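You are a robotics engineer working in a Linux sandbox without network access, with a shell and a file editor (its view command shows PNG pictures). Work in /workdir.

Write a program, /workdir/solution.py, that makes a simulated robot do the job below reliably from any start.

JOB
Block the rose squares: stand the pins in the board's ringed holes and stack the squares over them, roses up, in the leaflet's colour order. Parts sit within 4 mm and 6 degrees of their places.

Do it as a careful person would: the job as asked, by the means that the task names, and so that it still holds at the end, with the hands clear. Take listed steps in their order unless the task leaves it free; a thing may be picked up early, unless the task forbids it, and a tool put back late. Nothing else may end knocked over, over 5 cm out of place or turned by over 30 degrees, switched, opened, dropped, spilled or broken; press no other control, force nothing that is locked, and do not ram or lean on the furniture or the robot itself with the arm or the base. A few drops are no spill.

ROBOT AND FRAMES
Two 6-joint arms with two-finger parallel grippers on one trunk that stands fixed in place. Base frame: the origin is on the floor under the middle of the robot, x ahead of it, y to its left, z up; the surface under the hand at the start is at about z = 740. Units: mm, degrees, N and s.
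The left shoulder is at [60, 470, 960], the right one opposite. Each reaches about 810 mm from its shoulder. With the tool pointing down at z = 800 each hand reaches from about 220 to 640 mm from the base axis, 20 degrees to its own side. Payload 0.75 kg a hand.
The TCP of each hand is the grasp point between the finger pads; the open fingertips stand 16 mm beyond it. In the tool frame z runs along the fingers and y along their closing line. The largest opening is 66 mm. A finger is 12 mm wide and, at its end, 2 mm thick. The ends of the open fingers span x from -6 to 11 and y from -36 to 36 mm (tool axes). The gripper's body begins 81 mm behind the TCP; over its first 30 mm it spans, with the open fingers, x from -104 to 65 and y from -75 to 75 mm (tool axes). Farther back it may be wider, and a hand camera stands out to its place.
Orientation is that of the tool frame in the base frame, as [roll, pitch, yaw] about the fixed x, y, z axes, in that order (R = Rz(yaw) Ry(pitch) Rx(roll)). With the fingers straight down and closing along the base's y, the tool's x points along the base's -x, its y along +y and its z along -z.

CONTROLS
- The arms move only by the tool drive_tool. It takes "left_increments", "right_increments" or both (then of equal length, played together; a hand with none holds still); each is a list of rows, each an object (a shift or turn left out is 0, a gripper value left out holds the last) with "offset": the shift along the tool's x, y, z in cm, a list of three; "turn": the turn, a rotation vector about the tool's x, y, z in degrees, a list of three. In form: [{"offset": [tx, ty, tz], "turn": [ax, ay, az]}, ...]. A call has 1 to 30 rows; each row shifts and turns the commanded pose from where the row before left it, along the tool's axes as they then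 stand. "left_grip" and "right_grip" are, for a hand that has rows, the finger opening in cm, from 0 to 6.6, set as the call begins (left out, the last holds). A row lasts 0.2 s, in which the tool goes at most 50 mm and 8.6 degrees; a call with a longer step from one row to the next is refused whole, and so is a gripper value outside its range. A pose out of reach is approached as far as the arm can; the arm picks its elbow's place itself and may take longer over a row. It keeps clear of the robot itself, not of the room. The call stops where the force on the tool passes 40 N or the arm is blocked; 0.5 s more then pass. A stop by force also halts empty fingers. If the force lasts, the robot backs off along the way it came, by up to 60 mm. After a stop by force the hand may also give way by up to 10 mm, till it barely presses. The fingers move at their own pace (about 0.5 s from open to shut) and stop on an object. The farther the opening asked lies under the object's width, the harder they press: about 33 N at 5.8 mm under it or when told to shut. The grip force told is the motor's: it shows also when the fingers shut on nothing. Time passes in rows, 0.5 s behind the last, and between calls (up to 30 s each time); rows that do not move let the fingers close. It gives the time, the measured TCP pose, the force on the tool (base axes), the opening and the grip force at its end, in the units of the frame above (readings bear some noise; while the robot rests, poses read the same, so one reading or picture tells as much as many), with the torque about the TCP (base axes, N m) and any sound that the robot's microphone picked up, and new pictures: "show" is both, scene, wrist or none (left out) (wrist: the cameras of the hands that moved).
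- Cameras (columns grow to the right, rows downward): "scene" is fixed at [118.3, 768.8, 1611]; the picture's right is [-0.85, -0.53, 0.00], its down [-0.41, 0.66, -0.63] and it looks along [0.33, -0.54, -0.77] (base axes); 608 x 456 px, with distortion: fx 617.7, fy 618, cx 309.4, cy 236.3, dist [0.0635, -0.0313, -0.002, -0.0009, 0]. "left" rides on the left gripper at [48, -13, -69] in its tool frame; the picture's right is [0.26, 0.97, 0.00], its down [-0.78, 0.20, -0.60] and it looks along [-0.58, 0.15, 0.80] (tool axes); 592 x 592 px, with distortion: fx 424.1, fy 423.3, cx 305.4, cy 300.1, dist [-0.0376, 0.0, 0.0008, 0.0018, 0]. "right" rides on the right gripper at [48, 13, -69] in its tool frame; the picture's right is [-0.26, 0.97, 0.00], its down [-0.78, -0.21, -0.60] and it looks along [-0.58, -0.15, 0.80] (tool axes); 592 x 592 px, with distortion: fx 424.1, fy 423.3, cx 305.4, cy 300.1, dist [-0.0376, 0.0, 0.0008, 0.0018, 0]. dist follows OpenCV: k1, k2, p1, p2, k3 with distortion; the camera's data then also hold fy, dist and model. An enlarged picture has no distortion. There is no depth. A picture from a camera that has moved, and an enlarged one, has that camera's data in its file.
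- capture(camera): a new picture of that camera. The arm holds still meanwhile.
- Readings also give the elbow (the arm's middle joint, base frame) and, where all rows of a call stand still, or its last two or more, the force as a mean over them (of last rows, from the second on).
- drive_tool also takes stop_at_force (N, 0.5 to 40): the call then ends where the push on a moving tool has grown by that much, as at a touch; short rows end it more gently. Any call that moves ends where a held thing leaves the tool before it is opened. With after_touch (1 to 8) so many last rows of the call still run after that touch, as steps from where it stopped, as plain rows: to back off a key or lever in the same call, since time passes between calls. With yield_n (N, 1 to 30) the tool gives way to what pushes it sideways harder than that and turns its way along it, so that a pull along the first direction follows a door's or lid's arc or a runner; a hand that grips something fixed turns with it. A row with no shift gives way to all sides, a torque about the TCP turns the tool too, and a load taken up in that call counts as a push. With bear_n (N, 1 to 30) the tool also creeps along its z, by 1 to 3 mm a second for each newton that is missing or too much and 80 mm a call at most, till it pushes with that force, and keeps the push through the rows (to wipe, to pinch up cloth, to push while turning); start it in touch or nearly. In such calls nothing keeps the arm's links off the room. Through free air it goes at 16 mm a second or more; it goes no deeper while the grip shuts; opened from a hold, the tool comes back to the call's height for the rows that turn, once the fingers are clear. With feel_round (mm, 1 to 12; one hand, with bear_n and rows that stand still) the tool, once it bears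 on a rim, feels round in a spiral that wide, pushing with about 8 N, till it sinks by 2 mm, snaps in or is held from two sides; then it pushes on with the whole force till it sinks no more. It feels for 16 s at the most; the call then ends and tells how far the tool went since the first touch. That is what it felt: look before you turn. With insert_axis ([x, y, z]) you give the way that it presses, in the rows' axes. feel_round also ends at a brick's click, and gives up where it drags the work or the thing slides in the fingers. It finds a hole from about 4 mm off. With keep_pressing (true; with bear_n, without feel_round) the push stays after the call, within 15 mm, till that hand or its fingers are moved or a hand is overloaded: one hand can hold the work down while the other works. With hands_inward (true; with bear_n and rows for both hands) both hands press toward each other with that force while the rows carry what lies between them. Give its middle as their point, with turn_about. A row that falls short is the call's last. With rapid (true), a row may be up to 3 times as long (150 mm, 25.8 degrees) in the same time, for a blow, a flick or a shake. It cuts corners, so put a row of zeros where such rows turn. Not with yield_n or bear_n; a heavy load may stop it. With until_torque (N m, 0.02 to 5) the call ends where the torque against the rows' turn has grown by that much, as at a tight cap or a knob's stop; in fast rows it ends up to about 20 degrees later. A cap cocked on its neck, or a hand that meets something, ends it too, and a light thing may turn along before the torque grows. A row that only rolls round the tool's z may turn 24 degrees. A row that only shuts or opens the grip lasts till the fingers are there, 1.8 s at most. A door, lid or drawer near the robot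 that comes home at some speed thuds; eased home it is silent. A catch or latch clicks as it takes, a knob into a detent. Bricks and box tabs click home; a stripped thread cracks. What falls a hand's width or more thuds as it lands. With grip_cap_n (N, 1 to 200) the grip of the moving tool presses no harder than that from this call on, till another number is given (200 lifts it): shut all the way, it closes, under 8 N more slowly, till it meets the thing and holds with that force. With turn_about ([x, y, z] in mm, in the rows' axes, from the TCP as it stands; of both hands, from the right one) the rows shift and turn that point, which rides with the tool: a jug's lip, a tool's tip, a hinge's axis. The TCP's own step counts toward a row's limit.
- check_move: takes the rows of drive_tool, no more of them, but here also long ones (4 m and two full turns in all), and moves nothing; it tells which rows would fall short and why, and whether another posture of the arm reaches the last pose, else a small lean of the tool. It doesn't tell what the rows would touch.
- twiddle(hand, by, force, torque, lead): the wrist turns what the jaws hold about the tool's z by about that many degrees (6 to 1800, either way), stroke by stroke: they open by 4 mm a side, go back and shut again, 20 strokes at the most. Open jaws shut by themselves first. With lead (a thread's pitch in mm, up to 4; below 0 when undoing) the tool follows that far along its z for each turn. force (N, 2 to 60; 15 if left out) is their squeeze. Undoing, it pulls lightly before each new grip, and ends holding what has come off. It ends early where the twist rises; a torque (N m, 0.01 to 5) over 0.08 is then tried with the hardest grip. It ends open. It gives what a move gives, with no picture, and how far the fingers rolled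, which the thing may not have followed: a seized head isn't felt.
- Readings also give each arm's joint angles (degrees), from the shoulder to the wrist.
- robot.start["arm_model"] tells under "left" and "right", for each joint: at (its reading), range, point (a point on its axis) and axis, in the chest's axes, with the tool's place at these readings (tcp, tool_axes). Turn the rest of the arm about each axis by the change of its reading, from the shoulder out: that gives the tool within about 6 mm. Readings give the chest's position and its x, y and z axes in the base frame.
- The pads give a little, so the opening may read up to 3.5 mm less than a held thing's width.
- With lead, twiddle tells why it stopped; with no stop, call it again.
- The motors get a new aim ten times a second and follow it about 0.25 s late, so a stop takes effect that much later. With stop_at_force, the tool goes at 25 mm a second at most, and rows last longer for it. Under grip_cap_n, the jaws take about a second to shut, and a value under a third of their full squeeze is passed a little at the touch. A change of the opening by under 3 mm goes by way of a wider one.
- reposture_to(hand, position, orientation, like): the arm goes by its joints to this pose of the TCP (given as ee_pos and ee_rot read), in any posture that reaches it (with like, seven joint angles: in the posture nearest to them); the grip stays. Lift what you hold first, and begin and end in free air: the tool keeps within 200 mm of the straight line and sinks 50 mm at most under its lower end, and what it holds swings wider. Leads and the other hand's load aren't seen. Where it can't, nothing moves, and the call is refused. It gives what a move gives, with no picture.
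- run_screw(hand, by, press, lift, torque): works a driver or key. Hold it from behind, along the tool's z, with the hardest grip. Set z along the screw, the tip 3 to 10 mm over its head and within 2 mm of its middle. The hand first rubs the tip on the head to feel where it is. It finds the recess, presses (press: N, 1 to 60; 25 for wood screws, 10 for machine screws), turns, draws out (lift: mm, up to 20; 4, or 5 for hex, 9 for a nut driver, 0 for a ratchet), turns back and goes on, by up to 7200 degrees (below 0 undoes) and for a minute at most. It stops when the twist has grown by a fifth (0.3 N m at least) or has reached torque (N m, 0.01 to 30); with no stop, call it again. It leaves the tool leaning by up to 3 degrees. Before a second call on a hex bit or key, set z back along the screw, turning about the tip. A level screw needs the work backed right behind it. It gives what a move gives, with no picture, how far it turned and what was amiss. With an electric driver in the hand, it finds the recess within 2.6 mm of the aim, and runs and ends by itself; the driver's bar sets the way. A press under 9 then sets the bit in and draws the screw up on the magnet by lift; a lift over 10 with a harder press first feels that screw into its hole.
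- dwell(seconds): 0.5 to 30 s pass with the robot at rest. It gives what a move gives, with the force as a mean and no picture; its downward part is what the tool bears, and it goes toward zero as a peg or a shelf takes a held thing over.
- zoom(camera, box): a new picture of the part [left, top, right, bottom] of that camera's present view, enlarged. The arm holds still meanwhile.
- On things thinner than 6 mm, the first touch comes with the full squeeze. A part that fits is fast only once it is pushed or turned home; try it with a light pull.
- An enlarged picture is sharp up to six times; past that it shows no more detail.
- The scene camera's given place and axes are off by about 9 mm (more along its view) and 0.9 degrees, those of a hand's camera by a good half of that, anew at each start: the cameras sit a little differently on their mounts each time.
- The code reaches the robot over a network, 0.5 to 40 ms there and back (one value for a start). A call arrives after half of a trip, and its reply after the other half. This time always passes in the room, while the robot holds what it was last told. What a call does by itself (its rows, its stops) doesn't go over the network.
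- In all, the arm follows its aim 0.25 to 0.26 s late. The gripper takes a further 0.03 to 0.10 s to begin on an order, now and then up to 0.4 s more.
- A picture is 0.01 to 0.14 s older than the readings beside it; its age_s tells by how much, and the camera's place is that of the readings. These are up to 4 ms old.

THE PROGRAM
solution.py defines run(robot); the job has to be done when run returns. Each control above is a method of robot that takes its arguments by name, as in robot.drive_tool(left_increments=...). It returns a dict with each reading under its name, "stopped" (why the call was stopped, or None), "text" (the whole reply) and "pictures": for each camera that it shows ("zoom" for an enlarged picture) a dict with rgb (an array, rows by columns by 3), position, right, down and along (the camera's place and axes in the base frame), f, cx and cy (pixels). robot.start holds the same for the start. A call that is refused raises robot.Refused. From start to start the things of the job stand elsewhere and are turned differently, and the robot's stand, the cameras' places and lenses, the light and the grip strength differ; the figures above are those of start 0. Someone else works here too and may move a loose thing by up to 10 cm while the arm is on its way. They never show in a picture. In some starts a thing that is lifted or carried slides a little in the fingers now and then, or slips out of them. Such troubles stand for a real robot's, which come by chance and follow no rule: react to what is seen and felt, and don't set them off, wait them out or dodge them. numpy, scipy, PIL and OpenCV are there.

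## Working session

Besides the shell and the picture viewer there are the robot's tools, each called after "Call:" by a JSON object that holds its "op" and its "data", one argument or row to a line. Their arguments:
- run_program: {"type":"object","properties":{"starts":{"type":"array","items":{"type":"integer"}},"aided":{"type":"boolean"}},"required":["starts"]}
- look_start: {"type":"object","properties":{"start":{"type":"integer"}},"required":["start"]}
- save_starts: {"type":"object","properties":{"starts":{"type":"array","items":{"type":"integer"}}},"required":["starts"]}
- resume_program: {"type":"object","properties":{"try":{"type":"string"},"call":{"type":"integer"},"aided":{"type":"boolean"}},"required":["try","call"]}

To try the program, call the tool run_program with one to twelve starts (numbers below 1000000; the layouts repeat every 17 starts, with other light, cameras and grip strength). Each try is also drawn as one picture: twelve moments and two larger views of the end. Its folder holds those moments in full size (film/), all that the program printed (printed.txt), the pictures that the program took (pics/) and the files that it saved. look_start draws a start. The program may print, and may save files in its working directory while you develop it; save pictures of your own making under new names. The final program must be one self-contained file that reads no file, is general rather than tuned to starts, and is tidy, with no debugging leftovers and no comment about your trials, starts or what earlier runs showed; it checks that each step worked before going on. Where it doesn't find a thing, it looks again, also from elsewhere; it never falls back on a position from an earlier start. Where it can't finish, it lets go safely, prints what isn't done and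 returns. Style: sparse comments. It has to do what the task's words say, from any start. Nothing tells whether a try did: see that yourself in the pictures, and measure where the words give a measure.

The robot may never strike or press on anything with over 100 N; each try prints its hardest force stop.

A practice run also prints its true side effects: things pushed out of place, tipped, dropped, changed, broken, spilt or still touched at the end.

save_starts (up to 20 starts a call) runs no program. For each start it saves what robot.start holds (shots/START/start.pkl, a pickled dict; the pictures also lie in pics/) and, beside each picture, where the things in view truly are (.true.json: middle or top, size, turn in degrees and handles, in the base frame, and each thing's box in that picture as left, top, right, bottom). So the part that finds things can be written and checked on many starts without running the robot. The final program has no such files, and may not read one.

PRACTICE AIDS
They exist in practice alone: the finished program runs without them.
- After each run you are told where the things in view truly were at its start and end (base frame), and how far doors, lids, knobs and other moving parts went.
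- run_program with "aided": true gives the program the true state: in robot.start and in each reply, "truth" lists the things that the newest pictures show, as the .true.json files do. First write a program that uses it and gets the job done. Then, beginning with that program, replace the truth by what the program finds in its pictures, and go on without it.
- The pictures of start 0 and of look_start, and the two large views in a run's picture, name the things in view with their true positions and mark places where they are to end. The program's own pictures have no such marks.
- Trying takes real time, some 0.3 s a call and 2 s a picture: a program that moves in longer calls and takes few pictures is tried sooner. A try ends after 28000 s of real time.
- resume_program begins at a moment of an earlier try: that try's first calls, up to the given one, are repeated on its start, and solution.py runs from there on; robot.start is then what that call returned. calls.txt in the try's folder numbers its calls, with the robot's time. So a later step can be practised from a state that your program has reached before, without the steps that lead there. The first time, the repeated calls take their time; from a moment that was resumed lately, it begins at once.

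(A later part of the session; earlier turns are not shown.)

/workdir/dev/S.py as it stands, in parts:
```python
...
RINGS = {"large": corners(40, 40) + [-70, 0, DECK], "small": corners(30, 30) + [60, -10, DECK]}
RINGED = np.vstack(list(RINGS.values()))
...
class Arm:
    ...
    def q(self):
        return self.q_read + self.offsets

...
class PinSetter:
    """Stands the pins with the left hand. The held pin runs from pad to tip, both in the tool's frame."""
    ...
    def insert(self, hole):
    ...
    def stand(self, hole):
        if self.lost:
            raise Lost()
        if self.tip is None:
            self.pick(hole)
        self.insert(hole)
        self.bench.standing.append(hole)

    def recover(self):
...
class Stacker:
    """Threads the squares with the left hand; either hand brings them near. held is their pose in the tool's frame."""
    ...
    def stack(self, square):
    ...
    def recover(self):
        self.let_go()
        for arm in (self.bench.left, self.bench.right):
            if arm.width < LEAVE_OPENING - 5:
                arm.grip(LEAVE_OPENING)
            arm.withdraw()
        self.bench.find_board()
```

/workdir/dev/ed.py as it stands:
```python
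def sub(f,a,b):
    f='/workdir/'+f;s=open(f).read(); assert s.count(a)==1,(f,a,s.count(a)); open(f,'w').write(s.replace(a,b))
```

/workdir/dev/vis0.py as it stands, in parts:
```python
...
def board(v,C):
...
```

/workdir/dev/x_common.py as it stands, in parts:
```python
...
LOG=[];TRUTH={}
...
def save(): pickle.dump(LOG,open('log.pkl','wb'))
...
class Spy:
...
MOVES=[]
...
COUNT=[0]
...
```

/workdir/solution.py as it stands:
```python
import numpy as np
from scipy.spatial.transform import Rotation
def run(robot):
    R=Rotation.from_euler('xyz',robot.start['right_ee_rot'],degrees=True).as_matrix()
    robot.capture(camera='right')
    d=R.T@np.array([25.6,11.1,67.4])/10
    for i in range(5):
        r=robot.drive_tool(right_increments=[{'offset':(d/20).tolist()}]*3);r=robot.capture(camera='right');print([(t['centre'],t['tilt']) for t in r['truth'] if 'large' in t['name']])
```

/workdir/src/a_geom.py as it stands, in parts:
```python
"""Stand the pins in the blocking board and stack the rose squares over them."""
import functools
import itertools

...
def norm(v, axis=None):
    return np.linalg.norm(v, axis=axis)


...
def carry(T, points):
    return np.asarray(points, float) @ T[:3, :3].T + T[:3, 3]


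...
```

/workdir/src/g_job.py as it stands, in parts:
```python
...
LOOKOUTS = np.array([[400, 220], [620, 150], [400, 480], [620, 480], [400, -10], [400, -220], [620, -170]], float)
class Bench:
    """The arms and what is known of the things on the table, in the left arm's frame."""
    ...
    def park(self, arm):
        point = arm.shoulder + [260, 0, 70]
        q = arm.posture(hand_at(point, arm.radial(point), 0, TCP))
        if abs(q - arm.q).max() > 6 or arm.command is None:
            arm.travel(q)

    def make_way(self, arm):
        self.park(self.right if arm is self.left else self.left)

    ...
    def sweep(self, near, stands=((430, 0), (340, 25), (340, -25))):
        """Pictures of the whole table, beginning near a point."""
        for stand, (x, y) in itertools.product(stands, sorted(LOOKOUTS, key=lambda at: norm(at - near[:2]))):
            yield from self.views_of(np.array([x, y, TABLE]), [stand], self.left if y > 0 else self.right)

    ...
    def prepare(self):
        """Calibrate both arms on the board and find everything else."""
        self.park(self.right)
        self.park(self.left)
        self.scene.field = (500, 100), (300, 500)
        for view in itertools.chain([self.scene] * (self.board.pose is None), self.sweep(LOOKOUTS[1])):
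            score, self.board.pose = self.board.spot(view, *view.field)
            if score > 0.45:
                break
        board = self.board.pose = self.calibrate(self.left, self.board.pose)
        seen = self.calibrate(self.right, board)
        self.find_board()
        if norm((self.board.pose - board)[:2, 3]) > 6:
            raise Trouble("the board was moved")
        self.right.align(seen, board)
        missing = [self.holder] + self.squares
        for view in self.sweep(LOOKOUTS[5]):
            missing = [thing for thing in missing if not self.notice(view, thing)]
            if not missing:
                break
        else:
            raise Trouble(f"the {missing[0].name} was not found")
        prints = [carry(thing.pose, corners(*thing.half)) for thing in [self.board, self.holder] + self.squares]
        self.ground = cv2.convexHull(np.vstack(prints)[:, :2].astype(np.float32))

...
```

```bash
cd /workdir && cat src/i_squares.py
```

```text
# ---------------------------------------------------------------- the squares

ROSE_PAD = np.array([2.5, 0, 11.5])
ROSE_GRIP = 10.5
TAKE_OPENING, LEAVE_OPENING = 56.0, 46.0
IN_HAND = (4, 3, 2, 4, 4, 6)
PIVOTS = (0, -6, 6, -12, 12, -19, 19, -27, 27)
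QUARTERS = np.arange(0, 360, 90)
DIP = 6.0
PINCH_OPENING, PINCH_SLOPE = 32.0, 55.0


def awkward(square, tilt):
    """The more the hand tilts, the less of a held square's outline its camera sees."""
    return abs(tilt - 23) / 10 + max(0, tilt + square.half[0] - 80) / 1.5


class Stacker:
    """Threads the squares with the left hand; either hand brings them near. held is their pose in the tool's frame."""

    def __init__(self, bench):
        self.bench, self.stacked = bench, []
        self.shell = hand_shell("left", LEAVE_OPENING)
        self.open_shells = {side: hand_shell(side, TAKE_OPENING) for side in ("left", "right")}
        self.load = self.held = self.taken = self.fallen = None
        self.in_sight = False

    def rest(self, square):
        """How high over the board a square is to lie."""
        return ROSE_TOP * [other for other in self.bench.squares if other.size == square.size].index(square)

    def seat(self, square):
        return self.bench.board.pose @ pose(p=RINGS[square.size].mean(0) + self.rest(square) * UP)

    def seated(self, square):
        error = inverse(self.seat(square)) @ square.pose
        return (not square.upset and norm(error[:2, 3]) < 5.5 and abs(error[2, 3] + 1) < 7
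                and lean_of(error[:3, 2]) < 6 and abs(wrap(yaw_of(error), 90)) < 6)

    def placings(self, square):
        """Ways for the left hand to thread a square: cost, tilt and heading."""
        arm, rose, ways = self.bench.left, carry(self.seat(square), ROSE_GRIP * UP), []
        for tilt, swerve in itertools.product(range(10, 46, 5), range(-48, 49, 8)):
            heading = arm.radial(rose) + swerve
            T = hand_at(rose, heading, tilt, ROSE_PAD)
            strain = max(arm.strain(T), arm.strain(shifted(T, 80 * UP)))
            if strain < np.inf:
                fall = max(0, -headroom(carry(T, self.shell), self.bench.pin_tops(), 4))
                if self.rest(square) + fall < STANDING - 14:
                    ways.append((strain + fall / 4 + awkward(square, tilt), tilt, heading))
        if not ways:
            raise Trouble("the pins are out of reach")
        return sorted(ways)

    def taking(self, arm, T, tilt, headings):
        """The easiest of some headings for the hand at the rose of a square lying at T: cost and pose."""
        bench, rose, best = self.bench, carry(T, ROSE_GRIP * UP), (np.inf, None)
        slant = turn_of(T @ inverse(levelled(T)))
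        for heading in headings:
            if abs(wrap(heading - arm.radial(rose))) > 65:
                continue
            hand = pivoted(hand_at(rose, heading, tilt, ROSE_PAD), rose, slant)
            cost = max(arm.strain(hand), arm.strain(shifted(hand, 100 * UP)))
            if cost < best[0]:
                gap = bench.gap(carry(hand, self.open_shells[arm.side]))
                best = first([best, (cost + max(0, 10 - gap) if gap > 2 else np.inf, hand)])
        return best if best[0] < np.inf else (np.inf, None)

    def plan(self, T, ways):
        """The best way to take a square from T straight to its pins: cost, the hand's pose there, and the way."""
        best = (np.inf, None, None)
        for way in ways:
            if way[0] < best[0]:
                heading = way[2] - yaw_of(self.bench.board.pose) + yaw_of(T)
                cost, hand = self.taking(self.bench.left, T, way[1], heading + QUARTERS)
                best = first([best, (cost + way[0], hand, way)])
        return best

    def passing(self, arm, square, goal):
        """The best way to move a square over the table: cost, and the hand's poses at both ends."""
        best, T = (np.inf, None, None), square.pose
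        for tilt, swerve in itertools.product((25, 20, 30, 15, 35, 10, 40, 5, 45, 0), (0, -15, 15, -30, 30, -45, 45)):
            heading = arm.radial(goal[:3, 3]) + swerve
            cost, there = self.taking(arm, goal, tilt, [heading])
            cost += awkward(square, tilt)
            if cost < best[0]:
                more, here = self.taking(arm, T, tilt, heading - yaw_of(goal) + yaw_of(T) + QUARTERS)
                best = first([best, (cost + more, here, there)])
        return best

    def neighbours(self, square):
        return [other for other in self.bench.squares if other is not square and other not in self.stacked]

    def places(self, arm, square, free, reserved=None):
        """Places on the table for a square, near the left arm if may be, with the squares that lie in the way."""
        bench, others, found = self.bench, self.neighbours(square), []
        grid = np.mgrid[200:bench.board.pose[0, 3] + 60:10, -400:600:10].reshape(2, -1).T
        grid = grid[[cv2.pointPolygonTest(bench.ground, point.tolist(), True) > square.half[0] - 8 for point in grid]]
        own, left = (norm(grid - each.shoulder[:2], 1) for each in (arm, bench.left))
        effort = (np.maximum(own - 600, 0) / 10 + np.maximum(left - 580, 0) / 8 + np.maximum(400 - left, 0) / 12
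                  + norm(grid - square.pose[:2, 3], 1) / 150 + 20 * (grid[:, 0] > bench.board.pose[0, 3]))
        for yaw in range(0, 90, 15):
            gap = np.min([thing.gaps(square.half, grid, yaw) for thing in (bench.board, bench.holder, reserved) if thing], 0)
            gaps = np.array([other.gaps(square.half, grid, yaw) for other in others]).reshape(len(others), len(grid))
            blocked = gaps < 9
            gap = np.minimum(gap, np.where(blocked, 20, gaps).min(0, initial=20))
            cost = effort + (20 - gap) / 3 + 12 * blocked.sum(0)
            fit = (gap > 9) & (own > 280) & (own < 720) & (blocked.sum(0) == 0 if free else left < 700)
            found += [(cost[i], flat_pose(*grid[i], TABLE, yaw), list(itertools.compress(others, blocked[:, i])))
                      for i in np.nonzero(fit)[0]]
        return sorted(found, key=lambda option: option[0])

    def arms_near(self, square):
        return [arm for arm in (self.bench.left, self.bench.right) if norm((square.pose[:3, 3] - arm.shoulder)[:2]) < 760]

    def relay_plan(self, square, free, reserved=None):
        """Which arm is to move a square, where to, and what lies in the way there; None if there is no way."""
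        best, ways = (np.inf, None), self.placings(square)
        for arm in self.arms_near(square):
            for cost, goal, blockers in self.places(arm, square, free, reserved)[:60:2]:
                cost += min(self.plan(goal, ways)[0] - ways[0][0], 20 if free else 60)
                if cost < best[0]:
                    more = self.passing(arm, square, goal)[0]
                    best = first([best, (cost + more, (arm, goal, blockers))])
                    if more == np.inf and not square.lies_well():
                        break
        return best[1]

    def bring_near(self, square):
        """Move a square, or first one that is in its way, to where the left hand can take it well."""
        way = self.relay_plan(square, False)
        if way and way[2]:
            reserved = Slab("place", square.half, 0, None, None)
            reserved.pose, square = way[1], way[2][0]
            way = self.relay_plan(square, True, reserved)
        if way is None:
            raise Trouble(f"there is no way to move the {square.name}")
        self.relay(square, *way[:2])

    def is_free(self, arm, square, goal):
        others = [self.bench.holder] + self.neighbours(square)
        for view in self.bench.views_of(goal[:3, 3], [(330, 0)], arm):
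            for thing in others:
                self.bench.notice(view, thing)
        return min(thing.gaps(square.half, goal[None, :2, 3], yaw_of(goal))[0] for thing in others) > 5

    def relay(self, square, arm, goal):
        if not self.is_free(arm, square, goal):
            return
        self.bench.find(square, arm)
        _, here, there = self.passing(arm, square, goal)
        if square.upset:
            self.fallen = square
        elif here is not None:
            goal = there @ inverse(here) @ square.pose
            self.take(arm, square, here)
            self.convey(goal @ inverse(self.held))
            self.check_hold()
            self.lay_down(flat_pose(*goal[:2, 3], TABLE, yaw_of(goal)))

    def convey(self, end):
        """Carry the held square till the hand is above a pose; it keeps low as far as the way is clear."""
        arm, square = self.load
        points = np.vstack([self.open_shells[arm.side], carry(self.held, square.points)])
        way = [blend(arm.tool, shifted(end, (arm.tool - end)[2, 3] * UP), share) for share in np.linspace(0, 1, 25)]
        clear = list(itertools.takewhile(lambda T: arm.strain(T) < np.inf and self.bench.gap(carry(T, points)) > 14, way))
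        if len(clear) > 3:
            arm.move(clear[-1], step=35)
            self.check_grip()
        if len(clear) < len(way) or end[2, 3] > arm.tool[2, 3]:
            arm.rise(max(PIN_TOP + 18 - (arm.tool @ self.held)[2, 3], 1))
            self.check_grip()
            arm.move(shifted(end, max((arm.tool - end)[2, 3], 0) * UP), step=35)

    def lay_down(self, goal):
        (arm, square), middle = self.load, self.held[:3, 3]
        if arm.strain(goal @ inverse(self.held)) == np.inf:
            self.held = self.taken
        arm.settle(shifted(goal, 10 * UP) @ inverse(self.held), 2.0, middle)
        self.check_grip()
        arm.move(shifted(goal, -2 * UP) @ inverse(self.held), 4, middle, free=False)
        square.pose, self.load = goal, None
        arm.grip(TAKE_OPENING)
        arm.rise(30, step=10)

    def take(self, arm, square, hand):
        self.bench.make_way(arm)
        arm.travel(arm.posture(shifted(hand, 100 * UP)))
        arm.settle(shifted(hand, 35 * UP), 2.0, grip=TAKE_OPENING)
        flat = square.lies_well()
        found = square.fit(arm.look(), [square.pose], ON_TABLE if flat else (10, 10, 4, 3, 3, 10), (8, 4, 2))
        if found is None:
            raise Trouble(f"the {square.name} is not where it was")
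        hand, square.pose = found @ inverse(square.pose) @ hand, found
        arm.settle(shifted(hand, 6 * UP), 1.5, ROSE_PAD, step=12)
        arm.move(hand, 3, ROSE_PAD, free=False)
        arm.grip(0)
        if arm.width < 25:
            arm.unreached.append(hand)
            raise Trouble(f"the fingers missed the {square.name}")
        self.load, self.held, self.in_sight = (arm, square), inverse(arm.tool) @ square.pose, False
        self.taken = self.held
        self.check_hold()
        arm.move(shifted(arm.tool, 12 * UP), step=6)
        if flat:
            arm.rise(22)
        else:
            arm.move(shifted(arm.tool, max(PIN_TOP + 12 - TABLE - square.height(), 20) * UP), step=6, free=False)
        self.check_grip()

    def check_grip(self):
        arm, square = self.load
        if arm.width < 25:
            raise Trouble(f"the {square.name} slipped out of the fingers")

    def check_hold(self):
        """Measure how the square sits in the fingers, if enough of its outline shows."""
        self.check_grip()
        arm, square = self.load
        guesses = [arm.tool @ pivoted(self.held, ROSE_PAD, [0, angle, 0]) for angle in PIVOTS]
        found = square.fit(arm.look(), guesses, IN_HAND)
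        if found is not None:
            self.held = inverse(arm.tool) @ found
        if found is None and self.in_sight or lean_of((inverse(self.taken) @ self.held)[:3, 2]) > 22:
            raise Trouble(f"the {square.name} has turned in the fingers")
        self.in_sight = found is not None

    def pinches(self, arm, square, T, rolls=(1, -1)):
        """Ways to pinch an edge of a square lying at T.

        Each has its cost, its roll, and the hand's poses: before the edge, with one finger under it,
        and with that edge raised till the cloth lies along the fingers.
        """
        shell, half, normal, options = hand_shell(arm.side, PINCH_OPENING), square.half[0], T[:3, 2], []
        for out, roll in itertools.product(circle(4) @ T[:3, :3].T, rolls):
            middle = carry(T, 1.5 * UP)
            lift = turn(max(PINCH_SLOPE - 90 + lean_of(out), 0) * np.cross(out, normal))
            R = lift @ np.c_[np.cross(out, roll * normal), roll * normal, -out]
            under = pose(R, middle + (half - 11) * out - 10 * normal - R @ [2.5, -roll * PINCH_OPENING / 2, 16])
            hands = [shifted(under, 24 * out), under, pose(R, middle + half * (2 * lift @ out - out) - 2.5 * R[:, 0])]
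            cost = max(arm.strain(hand) for hand in hands + [shifted(hands[0], 90 * UP), shifted(hands[2], 110 * UP)])
            if cost < np.inf and out[2] > -0.2:
                points = np.vstack([carry(hand, shell) for hand in hands[:2]])
                gap = min(self.bench.gap(points, self.neighbours(square)), points[:, 2].min() - TABLE + 9)
                if gap > -1:
                    options.append((cost + max(0, 8 - gap) * 3 - 10 * out[2], roll, hands))
        return options

    def turn_over(self, square):
        """Take a square by an edge and lay it on a free place, rose up."""
        bench, options = self.bench, [(np.inf, None)]
        for arm in self.arms_near(square):
            for cost, roll, _ in self.pinches(arm, square, square.pose):
                for more, goal, _ in self.places(arm, square, True)[:90:6]:
                    for last, _, hands in self.pinches(arm, square, shifted(goal, 12 * UP), [-roll if square.upset else roll]):
                        options.append((cost + more / 2 + last, (arm, roll, goal, hands[2])))
        if first(options)[1] is None:
            raise Trouble(f"there is no way to pick up the {square.name}")
        arm, roll, goal, end = first(options)[1]
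        if not self.is_free(arm, square, goal):
            return
        bench.find(square, arm)
        options = self.pinches(arm, square, square.pose, [roll])
        if not options:
            return
        before, under, raised = first(options)[2]
        arm.travel(arm.posture(shifted(before, 90 * UP)))
        arm.settle(shifted(before, 10 * UP), 1.5, grip=PINCH_OPENING)
        arm.settle(before, 1.0, step=4, free=False)
        arm.move(under, 4, free=False)
        arm.move(raised, 6, free=False)
        arm.grip(0)
        if not arm.loaded:
            arm.unreached.append(under)
            raise Trouble(f"the fingers missed the {square.name}")
        arm.move(shifted(raised, 110 * UP), 10, free=False)
        arm.swing(arm.posture(shifted(end, 110 * UP)))
        arm.move(shifted(end, -7 * UP), 15)
        square.pose = goal
        arm.grip(OPEN)
        arm.move(shifted(arm.tool, end[:3, 2] * [-70, -70, 0]), 12)

    def rescue(self, square):
        way = None if square.upset or lean_of(square.pose[:3, 2]) > 40 else self.relay_plan(square, True)
        if way:
            self.relay(square, *way[:2])
        else:
            self.turn_over(square)

    def study(self, square, tilt, heading):
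        """With the empty hand, in the posture that will thread the square: find the board and its pins' tops."""
        arm, bench, holes, views = self.bench.left, self.bench, RINGS[square.size], []
        middle = carry(bench.board.pose, holes.mean(0) + (STANDING + 55) * UP)
        for each in (heading - 40 * np.sign(wrap(heading - arm.radial(middle)) + 0.01), heading):
            q = arm.posture(hand_at(middle - 50 * turn([0, 0, each])[:, 0], each, tilt, ROSE_PAD))
            view = None if q is None else bench.view_from(arm, q)
            if view and bench.follow_board(view):
                view.pose = inverse(bench.board.pose) @ view.pose
                views.append(view)
        bare = 1 - self.rest(square) / STANDING
        tops = [find_pin(views, hole + STANDING * UP, hole, (4, 4), bare) if views else None for hole in holes]
        if sum(top is None for top in tops) > 1:
            raise Trouble("the pins are not where they were")
        return np.array([hole + STANDING * UP if top is None else top for top, hole in zip(tops, holes)])

    def course(self, square, quarter, tops):
        """Tilted, the square meets two pins and then the other two, however they lean: its pose for each pair."""
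        arm, board, middle = self.bench.left, self.bench.board.pose, RINGS[square.size].mean(0)
        eyelets, options = RINGS[square.size] - middle, []
        for slope in np.array([[1, 0, 0], [-1, 0, 0], [0, 1, 0], [0, -1, 0]]):
            tilt, stages, cost = pose(turn(np.degrees(DIP / eyelets.max()) * np.cross(UP, slope))), [], 0

            def placed(x):
                return flat_pose(*middle + [*x[:2], STANDING], x[2]) @ tilt

            def misses(x, pair):
                return ((carry(placed(x), eyelets) - tops) * np.where(pair, 1, 0.25)[:, None])[:, :2].ravel()

            for pair in (eyelets @ slope > 0, eyelets @ slope < 0):
                fit = least_squares(misses, np.zeros(3), args=(pair,))
                stages.append(placed(fit.x) @ flat_pose(0, 0, 0, quarter))
                cost = max(cost, abs(fit.fun).max())
            hand = board @ shifted(stages[1], -(DIP + 7) * UP) @ inverse(self.held)
            cost += arm.strain(hand) / 6 - clearance(carry(hand, self.shell), self.bench.pin_tops(), []) / 8
            options.append((cost + abs(board[:3, :3] @ slope @ hand[:3, 1]), stages))
        return first(options)[1]

    def engage(self, T, count):
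        """Lower the square from T, in the board's frame, till so many eyelets have passed their pins' tops."""
        (arm, square), board = self.load, self.bench.board.pose
        for aside in 2 * TRIES:
            arm.settle(board @ shifted(T, aside + 4.5 * UP) @ inverse(self.held), 1.0, self.held[:3, 3], step=12)
            arm.move(board @ shifted(T, aside - 7 * UP) @ inverse(self.held), 3, self.held[:3, 3], free=False)
            self.check_hold()
            heights = carry(inverse(board) @ arm.tool @ self.held, square.eyelets)[:, 2]
            if (heights < DECK + STANDING - 3).sum() >= count:
                return
        raise Trouble(f"the {square.name} did not go over its pins")

    def thread(self, square, heading, tops):
        arm, bench = self.bench.left, self.bench
        yaw = heading + yaw_of(arm.tool @ self.held) - heading_of(arm.tool)
        quarter = 90 * round((yaw - yaw_of(bench.board.pose)) / 90)

        def over(height):
            return bench.board.pose @ flat_pose(*RINGS[square.size].mean(0) + height * UP, quarter) @ inverse(self.held)

        self.convey(over(STANDING + 24))
        self.check_hold()
        one, other = self.course(square, quarter, tops)
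        self.engage(shifted(one, DIP * UP), 2)
        self.engage(shifted(other, -DIP * UP), 4)
        rest = self.rest(square)
        fall = max(1.5, -headroom(carry(over(rest), self.shell), bench.pin_tops(), 4))
        arm.move(over(STANDING - 14), 3, self.held[:3, 3], free=False)
        arm.move(over(min(rest + fall, STANDING - 14)), 5, self.held[:3, 3], free=False)
        square.pose, self.load = self.seat(square), None
        arm.grip(LEAVE_OPENING)
        arm.move(over(STANDING + 25), 10, self.held[:3, 3])

    def stack(self, square):
        arm, bench = self.bench.left, self.bench
        for _ in range(9):
            loose = self.fallen or square
            view = bench.find(loose)
            if loose is square and norm((square.pose - self.seat(square))[:2, 3]) < 20:
                bench.follow_board(view)
                if self.seated(square):
                    self.stacked.append(square)
                    self.fallen = None
                    return
            if not loose.lies_well():
                self.rescue(loose)
                continue
            self.fallen, ways = None, self.placings(square)
            cost, hand, way = self.plan(square.pose, ways)
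            if cost > ways[0][0] + 8:
                self.bring_near(square)
            elif loose is square:
                tops = self.study(square, *way[1:])
                self.take(arm, square, hand)
                self.thread(square, way[2], tops)
        raise Trouble(f"the {square.name} did not get to its place")

    def let_go(self):
        """Lay a held square on a free place; note where one that has slipped out may be."""
        if self.load is None:
            return
        (arm, square), self.held = self.load, self.taken
        self.fallen = square
        if arm.width < 25:
            square.pose, self.load = flat_pose(*arm.tool[:2, 3], TABLE, 0), None
            return
        arm.move(shifted(arm.tool, max(PIN_TOP + 45 - arm.tool[2, 3], 0) * UP), step=6, free=False)
        goals = [(cost, goal @ flat_pose(0, 0, 0, quarter))
                 for cost, goal, _ in self.places(arm, square, True)[:100] for quarter in QUARTERS]
        goal = first([(cost + arm.strain(goal @ inverse(self.held)), goal) for cost, goal in goals])[1]
        arm.move(shifted(goal, (PIN_TOP + 35 - TABLE) * UP) @ inverse(self.held), step=35)
        self.lay_down(goal)

    def recover(self):
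        self.let_go()
        for arm in (self.bench.left, self.bench.right):
            if arm.width < LEAVE_OPENING - 5:
                arm.grip(LEAVE_OPENING)
            arm.withdraw()
        self.bench.find_board()
```

```bash
cd /workdir && cat dev/x_common.py dev/x8.py dev/x9.py dev/build.py dev/ed.py dev/last.py dev/show.py; ls runs
```

```text
import pickle
np.set_printoptions(precision=2,suppress=True,linewidth=200)
LOG=[];TRUTH={}
def keep(tag,view,**kw):
    d=dict(view.__dict__);d['rgb']=cv2.imencode('.png',np.clip(view.rgb,0,255).astype(np.uint8))[1];d['open']=cv2.imencode('.png',view.open.astype(np.uint8))[1]
    LOG.append(dict(d,tag=tag,**kw));return view
def save(): pickle.dump(LOG,open('log.pkl','wb'))
def truth(reply,name): return [t for t in reply.get('truth',[]) if name in t['name']]
def tell(t): return '%s %s yaw %s tilt %s z %s'%(t['name'][:9],[int(x) for x in t['centre']],t['yaw'],t['tilt'],t['foot_top_z'])
class Spy:
    def __init__(s,r): s.r=r;s.start=r.start;s.Refused=r.Refused;s.truth=[];s.last=None;s.n=0;s.time=0
    def __getattr__(s,k):
        def f(**kw):
            o=getattr(s.r,k)(**kw);s.last=o;s.n+=1
            if o.get('truth'): s.truth=o['truth']
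            s.time=o.get('time_s',s.__dict__.get('time'))
            if o.get('stopped'): print('  STOPPED',k,o['stopped'])
            return o
        return f
def near(robot,name,p,r=60): return [tell(t) for t in robot.truth if name in t['name'] and norm(np.array(t['centre'][:2])-p[:2])<r]
_look=Arm.look
def look(self,*a,**k): return keep(TAG[0],_look(self,*a,**k),tool=self.tool,width=self.width,side=self.side,truth=SPY[0].truth,mount=self.mount,tip=getattr(P[0],'tip',None),board=B[0].board.pose,holder=B[0].holder.pose,time=SPY[0].time,call=SPY[0].n)
Arm.look=look;TAG=['cal'];SPY=[0];P=[0];B=[0]
_move=Arm.move
MOVES=[]
def move(self,T,step=25.0,about=TCP,**k):
    q0=self.q;w0=self.width;r=_move(self,T,step,about,**k);e=carry(self.tool,about)-carry(T,about)
    MOVES.append(dict(q0=q0,q=self.q,T=T,about=about,e=e,cmd=self.command+self.offsets,trim=self.trim.copy(),k=k,F=SPY[0].last[self.side+'_ft_force'],w=(w0,self.width),log=len(LOG),side=self.side));return r
Arm.move=move
_fit=Slab.fit;_ref=Slab.refine;SUP=[]
def refine(self,*a):
    r=_ref(self,*a);SUP.append(round(float(r[0]),2));return r
def fit(self,view,guess,*a,**k):
    guess=list(guess);SUP.clear();T=_fit(self,view,guess,*a,**k)
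    if LOG: LOG[-1].setdefault('fits',[]).append((self.name,guess[0],T,list(SUP)))
    return T
Slab.fit=fit;Slab.refine=refine
COUNT=[0]
def counted(cls,name):
    f=getattr(cls,name)
    def g(self,*a,**k): COUNT[0]+=1;return f(self,*a,**k)
    setattr(cls,name,g)
counted(PinSetter,'measure')
_ch=Stacker.check_hold
def check_hold(self):
    h=self.held;_ch(self);d=inverse(h)@self.held
    if norm(d[:3,3])>3.5 or norm(turn_of(d))>3: print('(slid',len(LOG)-1,d[:3,3].round().astype(int),turn_of(d).round().astype(int),end=') ')
Stacker.check_hold=check_hold
_ld=Stacker.lay_down
def lay_down(self,goal): print('>'+self.load[0].side[0],self.load[1].name.split()[0],end=' ');_ld(self,goal)
Stacker.lay_down=lay_down
_no=Bench.notice
def notice(self,view,thing,*a):
    o=thing.pose;r=_no(self,view,thing,*a)
    if r and o is not None and norm((o-thing.pose)[:2,3])>14: print('(moved',thing.name,len(LOG)-1,(thing.pose-o)[:2,3].round().astype(int),end=') ')
    return r
Bench.notice=notice
class Lost(Exception): pass
def attempt(step,recover,n=4):
    for i in range(n):
        try: return step() or True
        except Trouble as t: print('[T',t,len(LOG),round(SPY[0].time),end='] ');recover()
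    raise Lost()
def run(robot):
    robot=SPY[0]=Spy(robot);b=B[0]=Bench(robot)
    try:
        attempt(b.prepare,lambda:0);p=P[0]=PinSetter(b);TAG[0]='pin'
        for k in RINGS:
            for hole in sorted(RINGS[k],key=lambda h:-norm(carry(b.board.pose,h)-b.left.shoulder)):
                COUNT[0]=0;attempt(lambda:p.stand(hole),p.recover);print(COUNT[0],end=' ')
        s=Stacker(b)
        for q in b.squares:
            TAG[0]=q.name.split()[0];attempt(lambda:s.stack(q),s.recover);print(TAG[0],end='; ')
        b.park(b.left);print('DONE',len(LOG))
    except Lost:
        TAG[0]='after';print('LOST',len(LOG))
        for v in b.sweep(LOOKOUTS[0],[(340,0)]): pass
    finally: save();pickle.dump(MOVES,open('moves.pkl','wb'))
def toss(s,q,arm,roll,tilt,z=108):
    b=s.bench;b.find(q,arm);c,hand=first([s.taking(arm,q.pose,t,[arm.radial(q.pose[:3,3])]) for t in (38,)])
    s.take(arm,q,hand);p=q.pose[:3,3]+z*UP
    Ts=[hand_at(p,arm.radial(p)+sw,tilt,TCP)@pose(turn([0,0,r])) for sw in range(-90,91,15) for r in (roll,-roll)]
    T=first([(max(arm.strain(T),arm.strain(shifted(T,60*UP))),T) for T in Ts if clearance(carry(T,s.open_shells[arm.side]),b.pin_tops(),[b.board])>10 and carry(T,s.open_shells[arm.side])[:,2].min()>765])[1]
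    arm.rise(130);arm.swing(arm.posture(shifted(T,60*UP)));arm.move(T)
    arm.grip(OPEN);s.load=None;arm.rise(60)
def mend(s,q):
    for _ in range(4):
        s.bench.find(q)
        print('|',len(LOG)-1,q.pose[:3,3].round().astype(int),round(lean_of(q.pose[:3,2])),'UPSET'*q.upset,[x[10:] for x in near(SPY[0],'square',q.pose[:3,3],30)],end=' ')
        if q.lies_well(): return
        s.rescue(q)
def run(robot):
    robot=SPY[0]=Spy(robot);b=B[0]=Bench(robot)
    try:
        b.prepare();s=Stacker(b)
        for q in [b.squares[i] for i in (0,2,4,5,3)]:
            TAG[0]=q.name.split()[0];arm=b.left if q.pose[1,3]>100 else b.right;print(TAG[0],end=' ')
            try: toss(s,q,arm,165,70);attempt(lambda:mend(s,q),s.recover,2)
            except Lost: pass
            print()
    finally: save();pickle.dump(MOVES,open('moves.pkl','wb'))
import glob,sys
parts=sorted(glob.glob('/workdir/src/*.py'))
def text(): return ''.join(open(p).read() for p in parts)
if __name__=='__main__':
    t=text()
    for e in sys.argv[1:]: t+='\n\n'+open(e).read()
    open('/workdir/solution.py','w').write(t.rstrip()+'\n')
    open('/workdir/dev/S.py','w').write(text())
    compile(t,'solution.py','exec')
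def sub(f,a,b):
    f='/workdir/'+f;s=open(f).read(); assert s.count(a)==1,(f,a,s.count(a)); open(f,'w').write(s.replace(a,b))
from util import *
ims=[]
for run,idx in eval(sys.argv[1]):
    L=log(run)
    for i in idx:
        e=L[i];v=mk(e);im=bgr(v);o=''
        for name,g,T,sup in e.get('fits',[]):
            q={s.name:s for s in leaflet_order()+[make_holder(),make_board()]}[name]
            dots(im,v.pixels(carry(g if T is None else T,q.points+q.thickness*UP)),(0,255,0) if T is not None else (255,0,255));o+=' %s %s %s'%(name,g[:3,3].round(),sup)
        print(run,i%len(L),e['tag'],e.get('width'),o);ims.append(label(im,'%s %d'%(run[4:],i%len(L))))
tile(ims,'dev/t.png',int(sys.argv[2]),int(sys.argv[3]))
from util import *
L=log(sys.argv[1])
if len(sys.argv)==2: print(' '.join('%d:%s'%(i,e['tag']) for i,e in enumerate(L)));sys.exit()
idx=eval(sys.argv[4])
if isinstance(idx,str): idx=[i for i,e in enumerate(L) if e['tag']==idx][:24]
tile([label(bgr(mk(L[i])),'%d %s'%(i,L[i]['tag'])) for i in idx],'/workdir/dev/t.png',int(sys.argv[2]),int(sys.argv[3]))
002_start1
003_start0
004_start2
005_start2
005_start4
006_start4
007_start4
008_start2
009_start13
009_start9
010_start26
010_start43
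010_start9
011_start2
011_start6
012_start0
012_start2
013_start0
013_start4
014_start0
014_start4
015_start0
015_start4
016_start0
016_start4
017_start1
017_start10
017_start3
017_start5
017_start7
017_start8
018_start0
018_start1
019_start0
019_start1
020_start10
020_start11
020_start2
020_start6
020_start8
020_start9
021_start12
022_start12
023_start12
024_start12
025_start12
026_start12
```

```bash
cd /workdir && cat > src/j_run.py <<'EOF'


# ---------------------------------------------------------------- the job

def persist(step, recover, tries=7):
    for attempt in range(tries):
        try:
            if attempt:
                recover()
            return step()
        except Trouble as trouble:
            reason = trouble
    raise reason


def run(robot):
    bench = Bench(robot)
    setter, stacker = PinSetter(bench), Stacker(bench)
    try:
        persist(bench.prepare, bench.clear_hands, 4)
        for holes in RINGS.values():
            for hole in sorted(holes, key=lambda hole: -norm(carry(bench.board.pose, hole) - bench.left.shoulder)):
                persist(lambda: setter.stand(hole), setter.recover)
        for square in bench.squares:
            persist(lambda: stacker.stack(square), stacker.recover)
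        print("Done: the pins stand in the ringed holes and the squares are stacked over them.")
    except (Trouble, robot.Refused) as reason:
        left = [square.name for square in bench.squares if square not in stacker.stacked]
        print(f"Not done, as {reason}: {len(RINGED) - len(bench.standing)} pins to stand; to stack: {', '.join(left)}.")
    for step in (stacker.let_go, bench.clear_hands):
        with contextlib.suppress(Trouble, robot.Refused):
            step()
EOF
python3 - <<'EOF'
import sys; sys.path.insert(0,'dev')
from ed import sub
sub('src/a_geom.py','import functools\n','import contextlib\nimport functools\n')
sub('src/g_job.py','''    def make_way(self, arm):''','''    def clear_hands(self):
        for arm in (self.right, self.left):
            self.park(arm)

    def make_way(self, arm):''')
sub('src/g_job.py','''        self.park(self.right)
        self.park(self.left)
        self.scene''','''        self.clear_hands()
        self.scene''')
EOF
cat > dev/x10.py <<'EOF'
def persist(step,recover,tries=7):
    for attempt in range(tries):
        try:
            if attempt: recover()
            return step()
        except Trouble as t:
            reason=t;print('[T',t,len(LOG),round(SPY[0].time),end='] ')
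    raise reason
def hook(cls,name,before=None,after=None):
    f=getattr(cls,name)
    def g(self,*a,**k):
        if before: before(self,*a)
        r=f(self,*a,**k)
        if after: after(self,*a)
        return r
    setattr(cls,name,g)
hook(Bench,'__init__',after=lambda s,*a:B.__setitem__(0,s))
hook(PinSetter,'__init__',after=lambda s,*a:P.__setitem__(0,s))
def _b(s,h): TAG[0]='pin';COUNT[0]=0
hook(PinSetter,'stand',_b,lambda s,h:print(COUNT[0],end=' '))
hook(Stacker,'stack',lambda s,q:TAG.__setitem__(0,q.name.split()[0]),lambda s,q:print(TAG[0][:2],end='; '))
_run=run
def run(robot):
    robot=SPY[0]=Spy(robot)
    try: _run(robot)
    except Lost:
        TAG[0]='after';print('LOST',len(LOG))
        for v in B[0].sweep(LOOKOUTS[0],[(340,0)]): pass
    finally: print(len(LOG),round(SPY[0].time));save();pickle.dump(MOVES,open('moves.pkl','wb'))
EOF
python3 dev/build.py dev/x_common.py dev/x10.py; df -h /workdir | tail -1; du -sh runs
```

```text
/dev/vda        252G  4.8G   77G   6% /
3.3G	runs
```

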